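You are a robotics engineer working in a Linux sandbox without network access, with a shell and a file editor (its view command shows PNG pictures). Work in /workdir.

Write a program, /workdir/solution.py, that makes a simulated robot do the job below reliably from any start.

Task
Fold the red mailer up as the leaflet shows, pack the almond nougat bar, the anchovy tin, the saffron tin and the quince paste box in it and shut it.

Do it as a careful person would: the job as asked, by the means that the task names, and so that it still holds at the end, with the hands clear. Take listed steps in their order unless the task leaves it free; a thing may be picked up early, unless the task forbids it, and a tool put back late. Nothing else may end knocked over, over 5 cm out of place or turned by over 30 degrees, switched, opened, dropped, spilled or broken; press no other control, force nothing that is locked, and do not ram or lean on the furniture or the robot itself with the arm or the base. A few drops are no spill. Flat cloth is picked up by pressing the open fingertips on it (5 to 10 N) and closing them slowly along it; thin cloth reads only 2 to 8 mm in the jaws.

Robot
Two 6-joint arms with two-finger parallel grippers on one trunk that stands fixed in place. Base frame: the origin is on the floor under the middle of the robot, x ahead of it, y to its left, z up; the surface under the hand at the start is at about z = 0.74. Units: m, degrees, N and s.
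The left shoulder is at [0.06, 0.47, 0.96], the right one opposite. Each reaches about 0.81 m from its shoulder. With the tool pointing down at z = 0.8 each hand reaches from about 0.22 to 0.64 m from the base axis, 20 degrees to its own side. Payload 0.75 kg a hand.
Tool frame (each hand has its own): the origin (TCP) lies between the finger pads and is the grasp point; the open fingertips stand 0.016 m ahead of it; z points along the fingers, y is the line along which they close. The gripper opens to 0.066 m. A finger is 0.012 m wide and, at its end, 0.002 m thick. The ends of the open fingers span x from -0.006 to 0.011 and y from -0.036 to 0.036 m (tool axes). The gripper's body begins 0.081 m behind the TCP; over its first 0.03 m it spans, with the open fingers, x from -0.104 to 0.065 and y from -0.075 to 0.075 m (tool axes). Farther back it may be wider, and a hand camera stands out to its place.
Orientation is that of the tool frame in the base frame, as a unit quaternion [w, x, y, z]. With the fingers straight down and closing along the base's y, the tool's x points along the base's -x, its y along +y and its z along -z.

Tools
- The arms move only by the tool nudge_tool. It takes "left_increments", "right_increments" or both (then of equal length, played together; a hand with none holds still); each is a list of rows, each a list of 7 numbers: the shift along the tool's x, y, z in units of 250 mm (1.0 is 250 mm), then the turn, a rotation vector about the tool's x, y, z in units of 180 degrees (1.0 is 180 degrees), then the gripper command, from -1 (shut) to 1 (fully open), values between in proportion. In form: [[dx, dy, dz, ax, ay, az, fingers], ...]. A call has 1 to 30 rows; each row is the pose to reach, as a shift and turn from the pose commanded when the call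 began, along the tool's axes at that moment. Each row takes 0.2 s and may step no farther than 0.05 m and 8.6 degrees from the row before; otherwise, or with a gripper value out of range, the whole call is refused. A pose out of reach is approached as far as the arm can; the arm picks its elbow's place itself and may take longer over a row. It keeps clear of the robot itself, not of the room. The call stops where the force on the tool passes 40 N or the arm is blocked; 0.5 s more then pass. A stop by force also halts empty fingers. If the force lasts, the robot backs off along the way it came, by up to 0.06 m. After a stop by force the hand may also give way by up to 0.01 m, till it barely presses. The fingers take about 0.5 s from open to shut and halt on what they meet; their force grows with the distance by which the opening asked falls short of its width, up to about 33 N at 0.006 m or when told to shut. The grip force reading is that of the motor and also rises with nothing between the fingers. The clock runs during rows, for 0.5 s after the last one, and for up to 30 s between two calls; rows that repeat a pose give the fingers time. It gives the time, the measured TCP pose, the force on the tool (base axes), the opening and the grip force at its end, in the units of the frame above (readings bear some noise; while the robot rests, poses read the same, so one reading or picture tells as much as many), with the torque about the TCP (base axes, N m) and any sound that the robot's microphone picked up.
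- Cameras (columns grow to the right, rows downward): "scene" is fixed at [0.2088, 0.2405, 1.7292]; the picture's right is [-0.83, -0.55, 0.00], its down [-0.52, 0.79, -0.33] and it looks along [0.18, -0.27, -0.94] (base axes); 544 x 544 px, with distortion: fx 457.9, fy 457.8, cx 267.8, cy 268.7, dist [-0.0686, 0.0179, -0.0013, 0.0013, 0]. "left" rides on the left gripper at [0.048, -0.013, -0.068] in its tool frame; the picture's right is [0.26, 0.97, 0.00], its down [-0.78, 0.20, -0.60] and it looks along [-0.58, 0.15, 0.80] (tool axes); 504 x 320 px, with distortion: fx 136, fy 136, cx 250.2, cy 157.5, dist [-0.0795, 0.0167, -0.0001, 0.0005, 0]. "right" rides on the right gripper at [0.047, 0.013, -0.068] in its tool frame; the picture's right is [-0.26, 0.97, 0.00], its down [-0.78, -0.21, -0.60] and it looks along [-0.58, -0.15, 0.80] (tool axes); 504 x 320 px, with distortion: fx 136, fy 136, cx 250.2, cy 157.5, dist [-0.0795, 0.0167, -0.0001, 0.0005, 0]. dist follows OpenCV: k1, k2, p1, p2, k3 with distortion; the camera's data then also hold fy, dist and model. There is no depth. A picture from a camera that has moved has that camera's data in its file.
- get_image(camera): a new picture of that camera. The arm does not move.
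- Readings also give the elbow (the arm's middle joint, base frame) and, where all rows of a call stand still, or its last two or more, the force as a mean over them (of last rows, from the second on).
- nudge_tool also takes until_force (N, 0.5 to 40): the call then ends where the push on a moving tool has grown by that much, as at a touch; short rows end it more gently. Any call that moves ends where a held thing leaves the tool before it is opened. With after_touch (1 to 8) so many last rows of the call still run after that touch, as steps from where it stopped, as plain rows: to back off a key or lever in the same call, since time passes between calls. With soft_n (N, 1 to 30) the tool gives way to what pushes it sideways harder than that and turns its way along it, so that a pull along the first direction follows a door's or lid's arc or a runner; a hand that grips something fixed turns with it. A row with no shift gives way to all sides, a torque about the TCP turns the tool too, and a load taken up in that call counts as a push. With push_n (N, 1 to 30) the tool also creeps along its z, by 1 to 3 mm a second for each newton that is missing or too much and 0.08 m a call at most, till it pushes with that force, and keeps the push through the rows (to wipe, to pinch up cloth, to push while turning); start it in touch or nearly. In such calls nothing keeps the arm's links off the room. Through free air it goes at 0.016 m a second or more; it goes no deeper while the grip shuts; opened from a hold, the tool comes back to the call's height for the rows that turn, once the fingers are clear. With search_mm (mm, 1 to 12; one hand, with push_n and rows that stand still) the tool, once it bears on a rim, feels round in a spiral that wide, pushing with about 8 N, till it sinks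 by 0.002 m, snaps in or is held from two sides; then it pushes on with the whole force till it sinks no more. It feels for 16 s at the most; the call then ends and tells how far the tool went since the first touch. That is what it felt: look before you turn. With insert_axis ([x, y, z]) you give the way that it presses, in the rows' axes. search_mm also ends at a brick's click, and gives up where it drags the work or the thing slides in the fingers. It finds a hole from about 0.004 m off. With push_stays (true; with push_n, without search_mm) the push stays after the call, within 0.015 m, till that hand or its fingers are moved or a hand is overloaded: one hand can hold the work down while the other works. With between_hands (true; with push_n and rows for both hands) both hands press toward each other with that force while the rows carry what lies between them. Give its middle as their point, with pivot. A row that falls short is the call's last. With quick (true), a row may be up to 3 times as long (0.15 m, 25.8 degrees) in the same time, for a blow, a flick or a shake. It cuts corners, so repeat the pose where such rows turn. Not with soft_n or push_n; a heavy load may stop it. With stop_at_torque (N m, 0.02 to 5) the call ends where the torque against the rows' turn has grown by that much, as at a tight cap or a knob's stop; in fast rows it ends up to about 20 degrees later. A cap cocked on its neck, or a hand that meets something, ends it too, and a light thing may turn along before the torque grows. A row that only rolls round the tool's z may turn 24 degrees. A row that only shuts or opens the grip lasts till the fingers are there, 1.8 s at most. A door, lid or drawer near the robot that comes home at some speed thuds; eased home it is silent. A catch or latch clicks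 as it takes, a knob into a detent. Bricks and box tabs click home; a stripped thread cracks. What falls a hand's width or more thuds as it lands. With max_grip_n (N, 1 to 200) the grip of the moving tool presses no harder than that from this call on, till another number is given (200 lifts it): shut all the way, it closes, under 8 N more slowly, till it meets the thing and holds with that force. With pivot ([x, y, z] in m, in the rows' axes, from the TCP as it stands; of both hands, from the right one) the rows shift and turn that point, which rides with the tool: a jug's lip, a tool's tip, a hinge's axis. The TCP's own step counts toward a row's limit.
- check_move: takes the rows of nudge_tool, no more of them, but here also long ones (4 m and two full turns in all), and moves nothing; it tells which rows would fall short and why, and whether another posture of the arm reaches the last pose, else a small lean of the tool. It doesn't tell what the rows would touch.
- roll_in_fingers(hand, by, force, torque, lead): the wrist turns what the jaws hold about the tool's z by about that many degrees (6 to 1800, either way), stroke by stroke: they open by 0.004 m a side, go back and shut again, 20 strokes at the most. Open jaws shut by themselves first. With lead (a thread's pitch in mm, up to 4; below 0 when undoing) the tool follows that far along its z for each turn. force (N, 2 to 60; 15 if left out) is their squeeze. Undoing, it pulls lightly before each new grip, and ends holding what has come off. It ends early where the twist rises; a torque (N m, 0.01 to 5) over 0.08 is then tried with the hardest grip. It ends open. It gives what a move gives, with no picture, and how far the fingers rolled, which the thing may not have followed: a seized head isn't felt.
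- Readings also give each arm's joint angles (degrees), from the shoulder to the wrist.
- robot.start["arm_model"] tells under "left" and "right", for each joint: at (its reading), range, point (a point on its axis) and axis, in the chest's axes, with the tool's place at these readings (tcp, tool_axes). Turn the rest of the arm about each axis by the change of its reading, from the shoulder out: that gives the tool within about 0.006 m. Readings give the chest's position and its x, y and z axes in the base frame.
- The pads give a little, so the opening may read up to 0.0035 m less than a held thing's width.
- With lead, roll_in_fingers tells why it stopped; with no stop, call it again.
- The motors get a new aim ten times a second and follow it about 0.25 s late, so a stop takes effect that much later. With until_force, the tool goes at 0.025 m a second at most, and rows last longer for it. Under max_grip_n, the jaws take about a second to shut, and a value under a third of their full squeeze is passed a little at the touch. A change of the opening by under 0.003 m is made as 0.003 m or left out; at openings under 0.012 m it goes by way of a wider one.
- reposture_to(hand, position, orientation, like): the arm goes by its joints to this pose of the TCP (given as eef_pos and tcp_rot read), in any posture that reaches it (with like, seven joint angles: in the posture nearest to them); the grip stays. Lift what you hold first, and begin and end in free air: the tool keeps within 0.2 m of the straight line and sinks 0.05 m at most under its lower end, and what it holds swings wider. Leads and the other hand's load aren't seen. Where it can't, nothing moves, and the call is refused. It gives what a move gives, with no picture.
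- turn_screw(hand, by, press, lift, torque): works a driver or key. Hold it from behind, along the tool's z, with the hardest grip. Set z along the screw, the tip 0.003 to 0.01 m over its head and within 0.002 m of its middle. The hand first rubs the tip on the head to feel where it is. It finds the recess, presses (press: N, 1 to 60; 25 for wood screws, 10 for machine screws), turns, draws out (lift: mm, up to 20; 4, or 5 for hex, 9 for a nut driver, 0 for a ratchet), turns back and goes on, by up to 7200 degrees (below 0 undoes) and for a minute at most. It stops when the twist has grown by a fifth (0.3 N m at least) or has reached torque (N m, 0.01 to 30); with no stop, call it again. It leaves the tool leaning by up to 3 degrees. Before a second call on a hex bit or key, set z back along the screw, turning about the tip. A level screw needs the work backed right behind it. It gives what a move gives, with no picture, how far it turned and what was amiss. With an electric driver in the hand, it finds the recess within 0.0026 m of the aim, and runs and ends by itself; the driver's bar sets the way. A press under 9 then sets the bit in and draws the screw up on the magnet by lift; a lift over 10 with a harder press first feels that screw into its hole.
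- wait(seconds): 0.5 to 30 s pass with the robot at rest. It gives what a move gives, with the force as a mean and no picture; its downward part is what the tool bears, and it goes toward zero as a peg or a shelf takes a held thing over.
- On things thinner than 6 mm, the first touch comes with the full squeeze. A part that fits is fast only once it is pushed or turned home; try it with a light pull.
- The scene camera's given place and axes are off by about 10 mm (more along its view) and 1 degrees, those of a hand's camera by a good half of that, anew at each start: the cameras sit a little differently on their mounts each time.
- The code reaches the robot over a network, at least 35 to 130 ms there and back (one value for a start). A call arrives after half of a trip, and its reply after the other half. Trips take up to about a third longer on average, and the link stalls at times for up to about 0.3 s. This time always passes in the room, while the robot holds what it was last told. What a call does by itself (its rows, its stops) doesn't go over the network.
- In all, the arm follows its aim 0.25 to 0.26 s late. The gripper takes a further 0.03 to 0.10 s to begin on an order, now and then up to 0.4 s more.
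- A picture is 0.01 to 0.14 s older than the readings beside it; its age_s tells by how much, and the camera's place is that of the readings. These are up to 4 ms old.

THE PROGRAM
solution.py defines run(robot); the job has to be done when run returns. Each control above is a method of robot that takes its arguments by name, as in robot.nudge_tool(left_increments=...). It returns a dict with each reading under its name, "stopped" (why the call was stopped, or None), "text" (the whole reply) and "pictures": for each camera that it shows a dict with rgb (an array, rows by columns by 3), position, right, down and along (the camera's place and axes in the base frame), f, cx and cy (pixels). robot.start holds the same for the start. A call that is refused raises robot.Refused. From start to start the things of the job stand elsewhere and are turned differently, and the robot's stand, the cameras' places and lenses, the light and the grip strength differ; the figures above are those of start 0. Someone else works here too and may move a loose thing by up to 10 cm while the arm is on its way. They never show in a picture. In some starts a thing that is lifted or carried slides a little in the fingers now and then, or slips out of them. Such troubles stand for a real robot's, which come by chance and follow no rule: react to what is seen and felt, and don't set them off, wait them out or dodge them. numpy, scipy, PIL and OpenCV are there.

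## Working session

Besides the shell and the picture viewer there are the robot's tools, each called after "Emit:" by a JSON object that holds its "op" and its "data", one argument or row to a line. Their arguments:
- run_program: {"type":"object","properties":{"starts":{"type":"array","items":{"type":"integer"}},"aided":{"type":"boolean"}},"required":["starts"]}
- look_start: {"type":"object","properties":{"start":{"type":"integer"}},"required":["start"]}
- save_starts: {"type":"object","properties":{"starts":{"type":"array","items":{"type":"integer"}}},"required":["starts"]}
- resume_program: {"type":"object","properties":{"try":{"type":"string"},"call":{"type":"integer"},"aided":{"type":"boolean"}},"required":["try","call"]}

Start 0 reads:
time: 0.0
left_eef_pos: [0.3434, 0.0836, 1.0214]
left_tcp_rot: [-0.007, 0.002, 1.0, 0.009]
left_wrist_force: [-1.3, 0.4, 0.1]
left_wrist_torque: [-0.01, 0.01, 0.0]
left_grip_width: 0.066
left_gripper_force: 0.1
left_joint angles: [53.8, 25.8, 0.0, 60.9, 0.0, 94.5, 53.5]
left_elbow: [0.1691, 0.3209, 1.204]
right_eef_pos: [0.4004, -0.3438, 1.0405]
right_tcp_rot: [-0.008, 0.0, 1.0, -0.003]
right_wrist_force: [-0.3, 0.3, -1.0]
right_wrist_torque: [-0.02, 0.03, 0.01]
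right_grip_width: 0.066
right_gripper_force: 0.1
right_joint angles: [20.3, 1.4, 0.0, 92.1, 0.1, 87.5, 20.2]
right_elbow: [0.1229, -0.447, 1.2579]
chest position: [0.0001, -0.0, 0.9599]
chest axes: [[1.0, 0.0, 0.0], [0.0, 1.0, 0.0], [0.0, 0.0, 1.0]]
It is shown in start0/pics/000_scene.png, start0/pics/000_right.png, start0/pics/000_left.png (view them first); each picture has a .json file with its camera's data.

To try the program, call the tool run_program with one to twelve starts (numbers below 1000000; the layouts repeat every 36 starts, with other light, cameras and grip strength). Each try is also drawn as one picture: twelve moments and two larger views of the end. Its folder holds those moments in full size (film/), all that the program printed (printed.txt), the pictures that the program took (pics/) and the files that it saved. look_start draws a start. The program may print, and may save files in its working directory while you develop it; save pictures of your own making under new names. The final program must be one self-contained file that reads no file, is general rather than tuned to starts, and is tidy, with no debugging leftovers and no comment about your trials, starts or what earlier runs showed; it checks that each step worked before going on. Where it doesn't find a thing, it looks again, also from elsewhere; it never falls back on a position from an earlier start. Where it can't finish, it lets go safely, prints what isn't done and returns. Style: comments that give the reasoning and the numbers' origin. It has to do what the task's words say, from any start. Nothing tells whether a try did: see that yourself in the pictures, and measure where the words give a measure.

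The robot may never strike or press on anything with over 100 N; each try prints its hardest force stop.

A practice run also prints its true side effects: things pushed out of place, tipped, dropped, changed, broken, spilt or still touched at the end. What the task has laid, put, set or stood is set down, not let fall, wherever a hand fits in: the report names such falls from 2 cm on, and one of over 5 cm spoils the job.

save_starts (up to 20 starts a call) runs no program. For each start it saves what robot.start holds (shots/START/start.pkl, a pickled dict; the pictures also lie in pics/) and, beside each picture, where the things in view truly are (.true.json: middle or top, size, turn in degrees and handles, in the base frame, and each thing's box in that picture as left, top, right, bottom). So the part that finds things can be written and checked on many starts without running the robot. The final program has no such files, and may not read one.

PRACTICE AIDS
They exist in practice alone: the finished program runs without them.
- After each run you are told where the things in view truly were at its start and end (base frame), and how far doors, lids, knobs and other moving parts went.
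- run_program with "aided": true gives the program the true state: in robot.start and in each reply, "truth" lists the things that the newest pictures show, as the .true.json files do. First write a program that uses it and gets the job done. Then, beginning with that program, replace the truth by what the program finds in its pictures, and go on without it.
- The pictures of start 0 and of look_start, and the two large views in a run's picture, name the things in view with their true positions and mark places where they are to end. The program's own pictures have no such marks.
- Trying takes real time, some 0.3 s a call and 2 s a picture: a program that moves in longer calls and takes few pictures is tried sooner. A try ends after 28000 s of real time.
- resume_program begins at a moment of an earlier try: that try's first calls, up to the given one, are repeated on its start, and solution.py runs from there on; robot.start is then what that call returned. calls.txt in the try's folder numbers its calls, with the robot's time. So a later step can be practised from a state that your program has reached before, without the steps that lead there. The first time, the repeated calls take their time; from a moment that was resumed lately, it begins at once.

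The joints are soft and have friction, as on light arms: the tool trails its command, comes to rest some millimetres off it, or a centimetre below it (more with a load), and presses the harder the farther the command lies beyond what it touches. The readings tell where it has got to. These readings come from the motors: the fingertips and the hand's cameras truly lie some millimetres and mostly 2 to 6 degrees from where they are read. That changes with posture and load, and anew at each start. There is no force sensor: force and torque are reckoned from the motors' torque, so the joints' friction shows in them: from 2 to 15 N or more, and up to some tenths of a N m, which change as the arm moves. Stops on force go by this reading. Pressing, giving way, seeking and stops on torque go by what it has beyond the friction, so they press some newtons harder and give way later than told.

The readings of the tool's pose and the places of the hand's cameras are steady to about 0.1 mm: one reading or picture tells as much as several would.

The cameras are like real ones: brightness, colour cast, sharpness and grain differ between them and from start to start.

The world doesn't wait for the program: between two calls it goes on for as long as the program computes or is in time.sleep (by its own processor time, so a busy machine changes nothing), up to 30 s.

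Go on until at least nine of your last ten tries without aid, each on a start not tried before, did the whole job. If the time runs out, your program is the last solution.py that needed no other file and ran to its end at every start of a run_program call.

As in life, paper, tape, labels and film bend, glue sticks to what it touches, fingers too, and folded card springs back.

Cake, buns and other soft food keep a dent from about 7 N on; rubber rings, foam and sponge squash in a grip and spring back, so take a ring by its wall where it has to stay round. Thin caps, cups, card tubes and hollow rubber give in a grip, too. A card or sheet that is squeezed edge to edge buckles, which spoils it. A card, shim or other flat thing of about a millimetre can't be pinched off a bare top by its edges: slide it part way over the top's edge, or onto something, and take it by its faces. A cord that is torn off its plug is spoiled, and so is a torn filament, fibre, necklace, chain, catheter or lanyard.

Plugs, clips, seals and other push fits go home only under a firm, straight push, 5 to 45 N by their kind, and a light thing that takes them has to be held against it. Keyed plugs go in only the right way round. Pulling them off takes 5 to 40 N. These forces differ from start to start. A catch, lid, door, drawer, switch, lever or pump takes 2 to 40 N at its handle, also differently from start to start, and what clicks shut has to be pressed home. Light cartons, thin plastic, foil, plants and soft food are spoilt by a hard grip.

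```bash
cd /workdir; ls -laR . | head -50; nproc; free -g; python3 -c "import sys, numpy, scipy, cv2, PIL; print(sys.version, numpy.__version__, scipy.__version__, cv2.__version__, PIL.__version__)"; for f in start0/pics/*.json; do echo $f; cat $f; echo; done
```

```text
.:
total 16
drwxr-xr-x  4 agent agent 4096 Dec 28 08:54 .
drwxr-xr-x 22 root  root  4096 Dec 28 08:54 ..
drwxr-xr-x  2 agent agent 4096 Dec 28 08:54 pics
drwxr-xr-x  3 agent agent 4096 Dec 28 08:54 start0

./pics:
total 8
drwxr-xr-x 2 agent agent 4096 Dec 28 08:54 .
drwxr-xr-x 4 agent agent 4096 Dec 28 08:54 ..

./start0:
total 12
drwxr-xr-x 3 agent agent 4096 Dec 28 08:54 .
drwxr-xr-x 4 agent agent 4096 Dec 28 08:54 ..
drwxr-xr-x 2 agent agent 4096 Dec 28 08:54 pics

./start0/pics:
total 1008
drwxr-xr-x 2 agent agent   4096 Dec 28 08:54 .
drwxr-xr-x 3 agent agent   4096 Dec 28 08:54 ..
-rw-r--r-- 1 agent agent    275 Jan  1  1970 000_left.json
-rw-r--r-- 1 agent agent 273384 Jan  1  1970 000_left.png
-rw-r--r-- 1 agent agent    277 Jan  1  1970 000_right.json
-rw-r--r-- 1 agent agent 243515 Jan  1  1970 000_right.png
-rw-r--r-- 1 agent agent    276 Jan  1  1970 000_scene.json
-rw-r--r-- 1 agent agent 490586 Jan  1  1970 000_scene.png
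2
               total        used        free      shared  buff/cache   available
Mem:               3           0           3           0           0           3
Swap:              0           0           0
3.13.15 (main, Aug  5 2026, 12:25:43) [GCC 15.3.0] 2.3.5 1.16.1 4.12.0 12.3.0
start0/pics/000_left.json
{"position": [0.2967, 0.0691, 1.0896], "right": [-0.2521, 0.9675, 0.0202], "down": [0.7841, 0.192, 0.5901], "along": [0.5671, 0.1647, -0.807], "f": 136.0, "cx": 250.2, "cy": 157.5, "fy": 136.0, "dist": [-0.0795, 0.0167, -0.0001, 0.0005, 0], "model": "radial", "age_s": 0.076}
start0/pics/000_right.json
{"position": [0.3537, -0.3304, 1.1093], "right": [0.2555, 0.9667, -0.0092], "down": [0.7846, -0.2018, 0.5863], "along": [0.5649, -0.157, -0.81], "f": 136.0, "cx": 250.2, "cy": 157.5, "fy": 136.0, "dist": [-0.0795, 0.0167, -0.0001, 0.0005, 0], "model": "radial", "age_s": 0.089}
start0/pics/000_scene.json
{"position": [0.2088, 0.2405, 1.7292], "right": [-0.8334, -0.5527, 0.0], "down": [-0.522, 0.7871, -0.3287], "along": [0.1817, -0.274, -0.9444], "f": 457.9, "cx": 267.8, "cy": 268.7, "fy": 457.8, "dist": [-0.0686, 0.0179, -0.0013, 0.0013, 0], "model": "radial", "age_s": 0.067}
```

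View /workdir/start0/pics/000_scene.png

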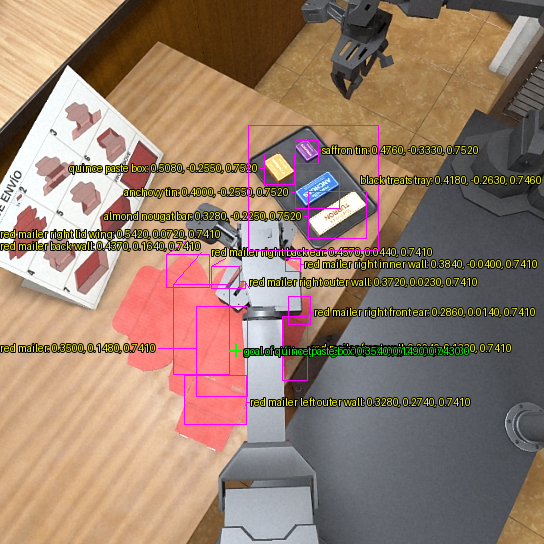

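View /workdir/start0/pics/000_right.png

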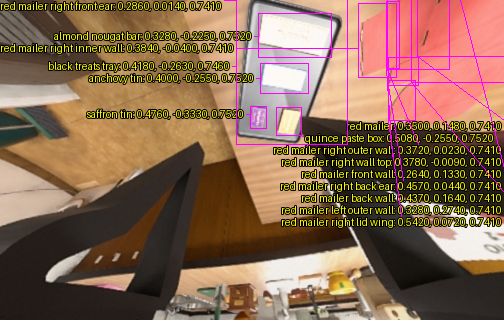

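View /workdir/start0/pics/000_left.png

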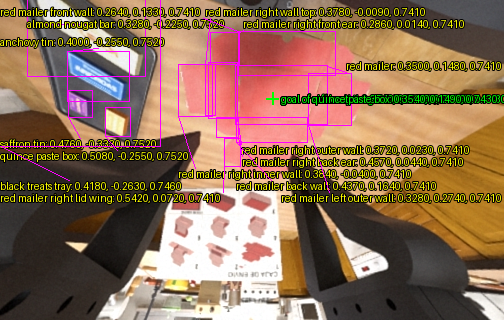

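Emit:
{"op": "save_starts", "data": {
  "starts": [0,1,2,3,4,5,6,7,8,9,10,11,12,13,14,15,16,17,18,19]
}}

```text
shots/0: start.pkl, pics/000_scene.true.json, pics/000_right.true.json, pics/000_left.true.json
shots/1: start.pkl, pics/000_scene.true.json, pics/000_right.true.json, pics/000_left.true.json
shots/2: start.pkl, pics/000_scene.true.json, pics/000_right.true.json, pics/000_left.true.json
shots/3: start.pkl, pics/000_scene.true.json, pics/000_right.true.json, pics/000_left.true.json
shots/4: start.pkl, pics/000_scene.true.json, pics/000_right.true.json, pics/000_left.true.json
shots/5: start.pkl, pics/000_scene.true.json, pics/000_right.true.json, pics/000_left.true.json
shots/6: start.pkl, pics/000_scene.true.json, pics/000_right.true.json, pics/000_left.true.json
shots/7: start.pkl, pics/000_scene.true.json, pics/000_right.true.json, pics/000_left.true.json
shots/8: start.pkl, pics/000_scene.true.json, pics/000_right.true.json, pics/000_left.true.json
shots/9: start.pkl, pics/000_scene.true.json, pics/000_right.true.json, pics/000_left.true.json
shots/10: start.pkl, pics/000_scene.true.json, pics/000_right.true.json, pics/000_left.true.json
shots/11: start.pkl, pics/000_scene.true.json, pics/000_right.true.json, pics/000_left.true.json
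shots/12: start.pkl, pics/000_scene.true.json, pics/000_right.true.json, pics/000_left.true.json
shots/13: start.pkl, pics/000_scene.true.json, pics/000_right.true.json, pics/000_left.true.json
shots/14: start.pkl, pics/000_scene.true.json, pics/000_right.true.json, pics/000_left.true.json
shots/15: start.pkl, pics/000_scene.true.json, pics/000_right.true.json, pics/000_left.true.json
shots/16: start.pkl, pics/000_scene.true.json, pics/000_right.true.json, pics/000_left.true.json
shots/17: start.pkl, pics/000_scene.true.json, pics/000_right.true.json, pics/000_left.true.json
shots/18: start.pkl, pics/000_scene.true.json, pics/000_right.true.json, pics/000_left.true.json
shots/19: start.pkl, pics/000_scene.true.json, pics/000_right.true.json, pics/000_left.true.json
```

Emit:
{"op": "save_starts", "data": {
  "starts": [20,21,22,23,24,25,26,27,28,29,30,31,32,33,34,35]
}}

```text
shots/20: start.pkl, pics/000_scene.true.json, pics/000_right.true.json, pics/000_left.true.json
shots/21: start.pkl, pics/000_scene.true.json, pics/000_right.true.json, pics/000_left.true.json
shots/22: start.pkl, pics/000_scene.true.json, pics/000_right.true.json, pics/000_left.true.json
shots/23: start.pkl, pics/000_scene.true.json, pics/000_right.true.json, pics/000_left.true.json
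shots/24: start.pkl, pics/000_scene.true.json, pics/000_right.true.json, pics/000_left.true.json
shots/25: start.pkl, pics/000_scene.true.json, pics/000_right.true.json, pics/000_left.true.json
shots/26: start.pkl, pics/000_scene.true.json, pics/000_right.true.json, pics/000_left.true.json
shots/27: start.pkl, pics/000_scene.true.json, pics/000_right.true.json, pics/000_left.true.json
shots/28: start.pkl, pics/000_scene.true.json, pics/000_right.true.json, pics/000_left.true.json
shots/29: start.pkl, pics/000_scene.true.json, pics/000_right.true.json, pics/000_left.true.json
shots/30: start.pkl, pics/000_scene.true.json, pics/000_right.true.json, pics/000_left.true.json
shots/31: start.pkl, pics/000_scene.true.json, pics/000_right.true.json, pics/000_left.true.json
shots/32: start.pkl, pics/000_scene.true.json, pics/000_right.true.json, pics/000_left.true.json
shots/33: start.pkl, pics/000_scene.true.json, pics/000_right.true.json, pics/000_left.true.json
shots/34: start.pkl, pics/000_scene.true.json, pics/000_right.true.json, pics/000_left.true.json
shots/35: start.pkl, pics/000_scene.true.json, pics/000_right.true.json, pics/000_left.true.json
```

```bash
cd /workdir; ls shots/0 shots/0/pics; cat shots/0/pics/000_scene.true.json; echo; python3 -c "
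import pickle
s=pickle.load(open('shots/0/start.pkl','rb'))
for k,v in s.items():
    if k=='pictures':
        for c,p in v.items(): print(c,{a:(b if a!='rgb' else b.shape) for a,b in p.items()})
    else: print(k,':',v)
"
```

```text
shots/0:
pics
start.pkl

shots/0/pics:
000_left.json
000_left.png
000_left.true.json
000_right.json
000_right.png
000_right.true.json
000_scene.json
000_scene.png
000_scene.true.json
{"time_s": 0.0, "things": [{"name": "red mailer", "centre": [0.35, 0.148, 0.741], "size": [0.196, 0.118, 0.003], "yaw": -80.0, "tilt": 0, "foot_top_z": [0.74, 0.743], "box": [196, 306, 247, 396]}, {"name": "almond nougat bar", "centre": [0.328, -0.225, 0.752], "size": [0.135, 0.046, 0.017], "yaw": 67.0, "tilt": 0, "foot_top_z": [0.744, 0.761], "box": [308, 191, 366, 238]}, {"name": "red mailer inside", "top": [0.354, 0.149, 0.743], "size": [0.152, 0.091], "yaw": -80.0}, {"name": "anchovy tin", "centre": [0.4, -0.255, 0.752], "size": [0.1, 0.046, 0.017], "yaw": 67.0, "tilt": 0, "foot_top_z": [0.744, 0.761], "box": [295, 171, 339, 208]}, {"name": "saffron tin", "centre": [0.476, -0.333, 0.752], "size": [0.052, 0.036, 0.016], "yaw": 157.0, "tilt": 0, "foot_top_z": [0.744, 0.76], "box": [295, 140, 318, 163]}, {"name": "quince paste box", "centre": [0.508, -0.255, 0.752], "size": [0.064, 0.046, 0.017], "yaw": 157.0, "tilt": 0, "foot_top_z": [0.744, 0.761], "box": [264, 153, 294, 184]}, {"name": "red mailer right outer wall", "centre": [0.372, 0.023, 0.741], "moves": "turns", "axis": [-0.98, -0.18, 0.0], "pivot": [0.367, 0.052, 0.741], "now": -0.0, "shut_open": [90.0, 0.0], "box": [239, 281, 245, 288]}, {"name": "red mailer right front ear", "centre": [0.286, 0.014, 0.741], "handles": [[0.293, -0.006, 0.741]], "moves": "turns", "axis": [-0.98, -0.18, 0.0], "pivot":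 [0.279, 0.039, 0.741], "now": -0.0, "shut_open": [90.0, 0.0], "box": [288, 296, 310, 324]}, {"name": "red mailer right wall top", "centre": [0.378, -0.009, 0.741], "moves": "turns", "axis": [-0.98, -0.18, 0.0], "pivot": [0.377, -0.006, 0.741], "now": 0.0, "shut_open": [90.0, 0.0]}, {"name": "red mailer front wall", "centre": [0.264, 0.133, 0.741], "moves": "turns", "axis": [-0.18, 0.98, 0.0], "pivot": [0.292, 0.138, 0.741], "now": 0.0, "shut_open": [90.0, 0.0], "box": [282, 316, 307, 380]}, {"name": "red mailer right back ear", "centre": [0.457, 0.044, 0.741], "handles": [[0.456, 0.023, 0.741]], "moves": "turns", "axis": [-0.98, -0.18, 0.0], "pivot": [0.454, 0.07, 0.741], "now": 0.0, "shut_open": [90.0, 0.0], "box": [211, 266, 239, 288]}, {"name": "red mailer right inner wall", "centre": [0.384, -0.04, 0.741], "handles": [[0.387, -0.061, 0.741]], "moves": "turns", "axis": [-0.98, -0.18, 0.0], "pivot": [0.379, -0.012, 0.741], "now": 0.0, "shut_open": [90.0, 0.0], "box": [285, 258, 300, 271]}, {"name": "red mailer back wall", "centre": [0.437, 0.164, 0.741], "moves": "turns", "axis": [0.18, -0.98, 0.0], "pivot": [0.408, 0.159, 0.741], "now": -0.0, "shut_open": [90.0, 0.0], "box": [173, 284, 229, 374]}, {"name": "black treats tray", "centre": [0.418, -0.263, 0.746], "size": [0.19, 0.29, 0.013], "yaw": 67.0, "tilt": 0, "foot_top_z": [0.74, 0.753], "box": [248, 125, 378, 250]}, {"name": "red mailer left outer wall", "centre": [0.328, 0.274, 0.741], "moves": "turns", "axis": [0.98, 0.18, 0.0], "pivot": [0.333, 0.245, 0.741], "now": -0.0, "shut_open": [90.0, 0.0], "box": [184, 375, 246, 424]}, {"name": "red mailer right lid wing", "centre": [0.542, 0.072, 0.741], "handles": [[0.558, 0.055, 0.741]], "moves": "turns", "axis": [-0.98, -0.18, 0.0], "pivot": [0.535, 0.093, 0.741],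 "now": 0.0, "shut_open": [90.0, 0.0], "box": [166, 254, 209, 287]}]}
stopped : None
text : time: 0.0
left_eef_pos: [0.3434, 0.0836, 1.0214]
left_tcp_rot: [-0.007, 0.002, 1.0, 0.009]
left_wrist_force: [-1.3, 0.4, 0.1]
left_wrist_torque: [-0.01, 0.01, 0.0]
left_grip_width: 0.066
left_gripper_force: 0.1
left_joint angles: [53.8, 25.8, 0.0, 60.9, 0.0, 94.5, 53.5]
left_elbow: [0.1691, 0.3209, 1.204]
right_eef_pos: [0.4004, -0.3438, 1.0405]
right_tcp_rot: [-0.008, 0.0, 1.0, -0.003]
right_wrist_force: [-0.3, 0.3, -1.0]
right_wrist_torque: [-0.02, 0.03, 0.01]
right_grip_width: 0.066
right_gripper_force: 0.1
right_joint angles: [20.3, 1.4, 0.0, 92.1, 0.1, 87.5, 20.2]
right_elbow: [0.1229, -0.447, 1.2579]
chest position: [0.0001, -0.0, 0.9599]
chest axes: [[1.0, 0.0, 0.0], [0.0, 1.0, 0.0], [0.0, 0.0, 1.0]]
time : 0.0
left_eef_pos : [0.3434, 0.0836, 1.0214]
left_tcp_rot : [-0.007, 0.002, 1.0, 0.009]
left_wrist_force : [-1.3, 0.4, 0.1]
left_wrist_torque : [-0.01, 0.01, 0.0]
left_grip_width : 0.066
left_gripper_force : 0.1
left_joint angles : [53.8, 25.8, 0.0, 60.9, 0.0, 94.5, 53.5]
left_elbow : [0.1691, 0.3209, 1.204]
right_eef_pos : [0.4004, -0.3438, 1.0405]
right_tcp_rot : [-0.008, 0.0, 1.0, -0.003]
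right_wrist_force : [-0.3, 0.3, -1.0]
right_wrist_torque : [-0.02, 0.03, 0.01]
right_grip_width : 0.066
right_gripper_force : 0.1
right_joint angles : [20.3, 1.4, 0.0, 92.1, 0.1, 87.5, 20.2]
right_elbow : [0.1229, -0.447, 1.2579]
chest position : [0.0001, -0.0, 0.9599]
chest axes : [[1.0, 0.0, 0.0], [0.0, 1.0, 0.0], [0.0, 0.0, 1.0]]
scene {'position': array([0.2088, 0.2405, 1.7292]), 'right': array([-0.8334, -0.5527,  0.    ]), 'down': array([-0.522 ,  0.7871, -0.3287]), 'along': array([ 0.1817, -0.274 , -0.9444]), 'f': 457.9, 'cx': 267.8, 'cy': 268.7, 'fy': 457.8, 'dist': array([-0.0686,  0.0179, -0.0013,  0.0013,  0.    ]), 'model': 'radial', 'age_s': 0.067, 'rgb': (544, 544, 3)}
right {'position': array([ 0.3537, -0.3304,  1.1093]), 'right': array([ 0.2555,  0.9667, -0.0092]), 'down': array([ 0.7846, -0.2018,  0.5863]), 'along': array([ 0.5649, -0.157 , -0.81  ]), 'f': 136.0, 'cx': 250.2, 'cy': 157.5, 'fy': 136.0, 'dist': array([-0.0795,  0.0167, -0.0001,  0.0005,  0.    ]), 'model': 'radial', 'age_s': 0.089, 'rgb': (320, 504, 3)}
left {'position': array([0.2967, 0.0691, 1.0896]), 'right': array([-0.2521,  0.9675,  0.0202]), 'down': array([0.7841, 0.192 , 0.5901]), 'along': array([ 0.5671,  0.1647, -0.807 ]), 'f': 136.0, 'cx': 250.2, 'cy': 157.5, 'fy': 136.0, 'dist': array([-0.0795,  0.0167, -0.0001,  0.0005,  0.    ]), 'model': 'radial', 'age_s': 0.076, 'rgb': (320, 504, 3)}
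arm_model : {'left': {'at': [53.75, 25.83, 0.0, 60.95, 0.04, 94.54, 53.49], 'range': [[-175.0, 175.0], [-104.0, 70.0], [0.0, 0.0], [2.0, 178.0], [-175.0, 175.0], [-105.0, 126.0], [-175.0, 175.0]], 'point': [[0.06, 0.47, -0.0481], [0.06, 0.47, 0.0], [0.06, 0.47, 0.0], [0.169, 0.3213, 0.2441], [0.287, 0.1603, 0.2553], [0.3461, 0.0798, 0.2609], [0.3446, 0.0817, 0.1562]], 'axis': [[0.0, 0.0, -1.0], [0.8065, 0.5913, 0.0], [0.0, 0.0, 0.0], [0.8065, 0.5913, 0.0], [-0.5903, 0.8052, -0.0562], [0.8065, 0.5912, -0.0007], [0.0141, -0.0182, 0.9997]], 'slides': [False, False, False, False, False, False, False], 'tcp': [0.3433, 0.0834, 0.0612], 'tool_axes': [[-0.9999, 0.0037, 0.0134], [0.0039, 0.9998, 0.0181], [-0.0133, 0.0182, -0.9997]]}, 'right': {'at': [20.31, 1.44, 0.0, 92.08, 0.07, 87.46, 20.22], 'range': [[-175.0, 175.0], [-104.0, 70.0], [0.0, 0.0], [2.0, 178.0], [-175.0, 175.0], [-105.0, 126.0], [-175.0, 175.0]], 'point': [[0.06, -0.47, -0.048], [0.06, -0.47, 0.0], [0.06, -0.47, 0.0], [0.1229, -0.4467, 0.2984], [0.3101, -0.3775, 0.2861], [0.4037, -0.3428, 0.28], [0.402, -0.3433, 0.1752]], 'axis': [[0.0, 0.0, 1.0], [-0.347, 0.9379, 0.0], [0.0, 0.0, 0.0], [-0.347, 0.9379, 0.0], [0.9361, 0.3464, -0.0615], [-0.347, 0.9379, 0.0012], [-0.0164, -0.0048, -0.9999]], 'slides': [False, False, False, False, False, False, False], 'tcp': [0.4005, -0.3438, 0.0803], 'tool_axes': [[-0.9999, -0.0006, 0.0156], [-0.0007, 1.0, -0.0048], [-0.0156, -0.0048, -0.9999]]}}
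```

```bash
cd /workdir; mkdir -p v; python3 -c "
import json,glob,cv2,numpy as np
for s in range(36):
    T={}
    for c in ['scene','left','right']:
        for t in json.load(open(f'shots/{s}/pics/000_{c}.true.json'))['things']: T[t['name']]=t
    def d(n):
        t=T.get(n)
        return None if t is None else (t['centre'][:3],t.get('size'),t.get('yaw'))
    print(s,d('red mailer'),d('black treats tray'),[n for n in T if 'mailer' not in n and n not in ('black treats tray',)])
ims=[cv2.imread(f'shots/{s}/pics/000_scene.png') for s in range(36)]
for k in range(3):
    cv2.imwrite(f'v/m{k}.png',np.vstack([np.hstack(ims[12*k+4*r:12*k+4*r+4]) for r in range(3)]))
"
```

```text
0 ([0.35, 0.148, 0.741], [0.196, 0.118, 0.003], -80.0) ([0.418, -0.263, 0.746], [0.19, 0.29, 0.013], 67.0) ['almond nougat bar', 'anchovy tin', 'saffron tin', 'quince paste box']
1 ([0.35, 0.197, 0.741], [0.196, 0.118, 0.003], -100.0) ([0.488, -0.227, 0.746], [0.19, 0.29, 0.013], 73.0) ['almond nougat bar', 'anchovy tin', 'saffron tin', 'quince paste box']
2 ([0.304, 0.177, 0.741], [0.196, 0.118, 0.003], -98.0) ([0.375, -0.238, 0.746], [0.19, 0.29, 0.013], 47.0) ['almond nougat bar', 'anchovy tin', 'saffron tin', 'quince paste box']
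3 ([0.293, 0.052, 0.741], [0.196, 0.118, 0.003], -80.0) ([0.5, -0.302, 0.746], [0.19, 0.29, 0.013], 161.0) ['almond nougat bar', 'anchovy tin', 'saffron tin', 'quince paste box']
4 ([0.296, 0.181, 0.741], [0.196, 0.118, 0.003], -82.0) ([0.455, -0.2, 0.746], [0.19, 0.29, 0.013], 131.0) ['almond nougat bar', 'anchovy tin', 'saffron tin', 'quince paste box']
5 ([0.344, 0.061, 0.741], [0.196, 0.118, 0.003], -80.0) ([0.489, -0.292, 0.746], [0.19, 0.29, 0.013], 75.0) ['almond nougat bar', 'anchovy tin', 'saffron tin', 'quince paste box']
6 ([0.29, 0.251, 0.741], [0.196, 0.118, 0.003], -80.0) ([0.34, -0.134, 0.746], [0.19, 0.29, 0.013], 23.0) ['almond nougat bar', 'anchovy tin', 'saffron tin', 'quince paste box']
7 ([0.253, 0.152, 0.741], [0.196, 0.118, 0.003], -91.0) ([0.315, -0.214, 0.746], [0.19, 0.29, 0.013], 91.0) ['almond nougat bar', 'anchovy tin', 'saffron tin', 'quince paste box']
8 ([0.314, 0.217, 0.741], [0.196, 0.118, 0.003], -92.0) ([0.489, -0.204, 0.746], [0.19, 0.29, 0.013], -58.0) ['almond nougat bar', 'anchovy tin', 'saffron tin', 'quince paste box']
9 ([0.349, 0.161, 0.741], [0.196, 0.118, 0.003], -102.0) ([0.484, -0.186, 0.746], [0.19, 0.29, 0.013], 92.0) ['almond nougat bar', 'anchovy tin', 'saffron tin', 'quince paste box']
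10 ([0.341, 0.226, 0.741], [0.196, 0.118, 0.003], -85.0) ([0.473, -0.135, 0.746], [0.19, 0.29, 0.013], -60.0) ['almond nougat bar', 'anchovy tin', 'saffron tin', 'quince paste box']
11 ([0.299, 0.164, 0.741], [0.196, 0.118, 0.003], -83.0) ([0.36, -0.269, 0.746], [0.19, 0.29, 0.013], 117.0) ['almond nougat bar', 'anchovy tin', 'saffron tin', 'quince paste box']
12 ([0.252, 0.15, 0.741], [0.196, 0.118, 0.003], -88.0) ([0.337, -0.245, 0.746], [0.19, 0.29, 0.013], -122.0) ['almond nougat bar', 'anchovy tin', 'saffron tin', 'quince paste box']
13 ([0.406, 0.235, 0.741], [0.196, 0.118, 0.003], -82.0) ([0.489, -0.195, 0.746], [0.19, 0.29, 0.013], 155.0) ['almond nougat bar', 'anchovy tin', 'saffron tin', 'quince paste box']
14 ([0.292, 0.162, 0.741], [0.196, 0.118, 0.003], -102.0) ([0.403, -0.278, 0.746], [0.19, 0.29, 0.013], -170.0) ['almond nougat bar', 'anchovy tin', 'saffron tin', 'quince paste box']
15 ([0.398, 0.219, 0.741], [0.196, 0.118, 0.003], -95.0) None ['almond nougat bar', 'anchovy tin', 'saffron tin', 'quince paste box']
16 ([0.344, 0.172, 0.741], [0.196, 0.118, 0.003], -75.0) ([0.464, -0.248, 0.746], [0.19, 0.29, 0.013], 167.0) ['almond nougat bar', 'anchovy tin', 'saffron tin', 'quince paste box']
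17 ([0.345, 0.259, 0.741], [0.196, 0.118, 0.003], -91.0) ([0.419, -0.231, 0.746], [0.19, 0.29, 0.013], -94.0) ['almond nougat bar', 'anchovy tin', 'saffron tin', 'quince paste box']
18 ([0.303, 0.322, 0.741], [0.196, 0.118, 0.003], -88.0) None ['almond nougat bar', 'anchovy tin', 'saffron tin', 'quince paste box']
19 ([0.347, 0.118, 0.741], [0.196, 0.118, 0.003], -94.0) ([0.398, -0.279, 0.746], [0.19, 0.29, 0.013], 115.0) ['almond nougat bar', 'anchovy tin', 'saffron tin', 'quince paste box']
20 ([0.342, 0.151, 0.741], [0.196, 0.118, 0.003], -75.0) ([0.392, -0.312, 0.746], [0.19, 0.29, 0.013], 2.0) ['almond nougat bar', 'anchovy tin', 'saffron tin', 'quince paste box']
21 ([0.29, 0.141, 0.741], [0.196, 0.118, 0.003], -103.0) ([0.329, -0.236, 0.746], [0.19, 0.29, 0.013], 18.0) ['almond nougat bar', 'anchovy tin', 'saffron tin', 'quince paste box']
22 ([0.302, 0.229, 0.741], [0.196, 0.118, 0.003], -97.0) None ['almond nougat bar', 'anchovy tin', 'saffron tin', 'quince paste box']
23 ([0.304, 0.226, 0.741], [0.196, 0.118, 0.003], -91.0) ([0.426, -0.221, 0.746], [0.19, 0.29, 0.013], 91.0) ['almond nougat bar', 'anchovy tin', 'saffron tin', 'quince paste box']
24 ([0.247, 0.242, 0.741], [0.196, 0.118, 0.003], -80.0) ([0.437, -0.228, 0.746], [0.19, 0.29, 0.013], -98.0) ['almond nougat bar', 'anchovy tin', 'saffron tin', 'quince paste box']
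25 ([0.262, 0.141, 0.741], [0.196, 0.118, 0.003], -86.0) ([0.284, -0.286, 0.746], [0.19, 0.29, 0.013], 170.0) ['almond nougat bar', 'anchovy tin', 'saffron tin', 'quince paste box']
26 ([0.303, 0.205, 0.741], [0.196, 0.118, 0.003], -93.0) ([0.439, -0.199, 0.746], [0.19, 0.29, 0.013], 95.0) ['almond nougat bar', 'anchovy tin', 'saffron tin', 'quince paste box']
27 ([0.251, 0.144, 0.741], [0.196, 0.118, 0.003], -78.0) ([0.29, -0.243, 0.746], [0.19, 0.29, 0.013], -12.0) ['almond nougat bar', 'anchovy tin', 'saffron tin', 'quince paste box']
28 ([0.361, 0.202, 0.741], [0.196, 0.118, 0.003], -93.0) ([0.441, -0.211, 0.746], [0.19, 0.29, 0.013], -72.0) ['almond nougat bar', 'anchovy tin', 'saffron tin', 'quince paste box']
29 ([0.297, 0.303, 0.741], [0.196, 0.118, 0.003], -102.0) ([0.383, -0.134, 0.746], [0.19, 0.29, 0.013], -167.0) ['almond nougat bar', 'anchovy tin', 'saffron tin', 'quince paste box']
30 ([0.359, 0.191, 0.741], [0.196, 0.118, 0.003], -84.0) ([0.511, -0.196, 0.746], [0.19, 0.29, 0.013], -37.0) ['almond nougat bar', 'anchovy tin', 'saffron tin', 'quince paste box']
31 ([0.41, 0.284, 0.741], [0.196, 0.118, 0.003], -89.0) ([0.475, -0.126, 0.746], [0.19, 0.29, 0.013], -116.0) ['almond nougat bar', 'anchovy tin', 'saffron tin', 'quince paste box']
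32 ([0.405, 0.19, 0.741], [0.196, 0.118, 0.003], -81.0) ([0.464, -0.253, 0.746], [0.19, 0.29, 0.013], 155.0) ['almond nougat bar', 'anchovy tin', 'saffron tin', 'quince paste box']
33 ([0.3, 0.201, 0.741], [0.196, 0.118, 0.003], -89.0) ([0.349, -0.197, 0.746], [0.19, 0.29, 0.013], 12.0) ['almond nougat bar', 'anchovy tin', 'saffron tin', 'quince paste box']
34 ([0.302, 0.18, 0.741], [0.196, 0.118, 0.003], -81.0) ([0.388, -0.202, 0.746], [0.19, 0.29, 0.013], 114.0) ['almond nougat bar', 'anchovy tin', 'saffron tin', 'quince paste box']
35 ([0.391, 0.304, 0.741], [0.196, 0.118, 0.003], -89.0) ([0.506, -0.176, 0.746], [0.19, 0.29, 0.013], -107.0) ['almond nougat bar', 'anchovy tin', 'saffron tin', 'quince paste box']
```

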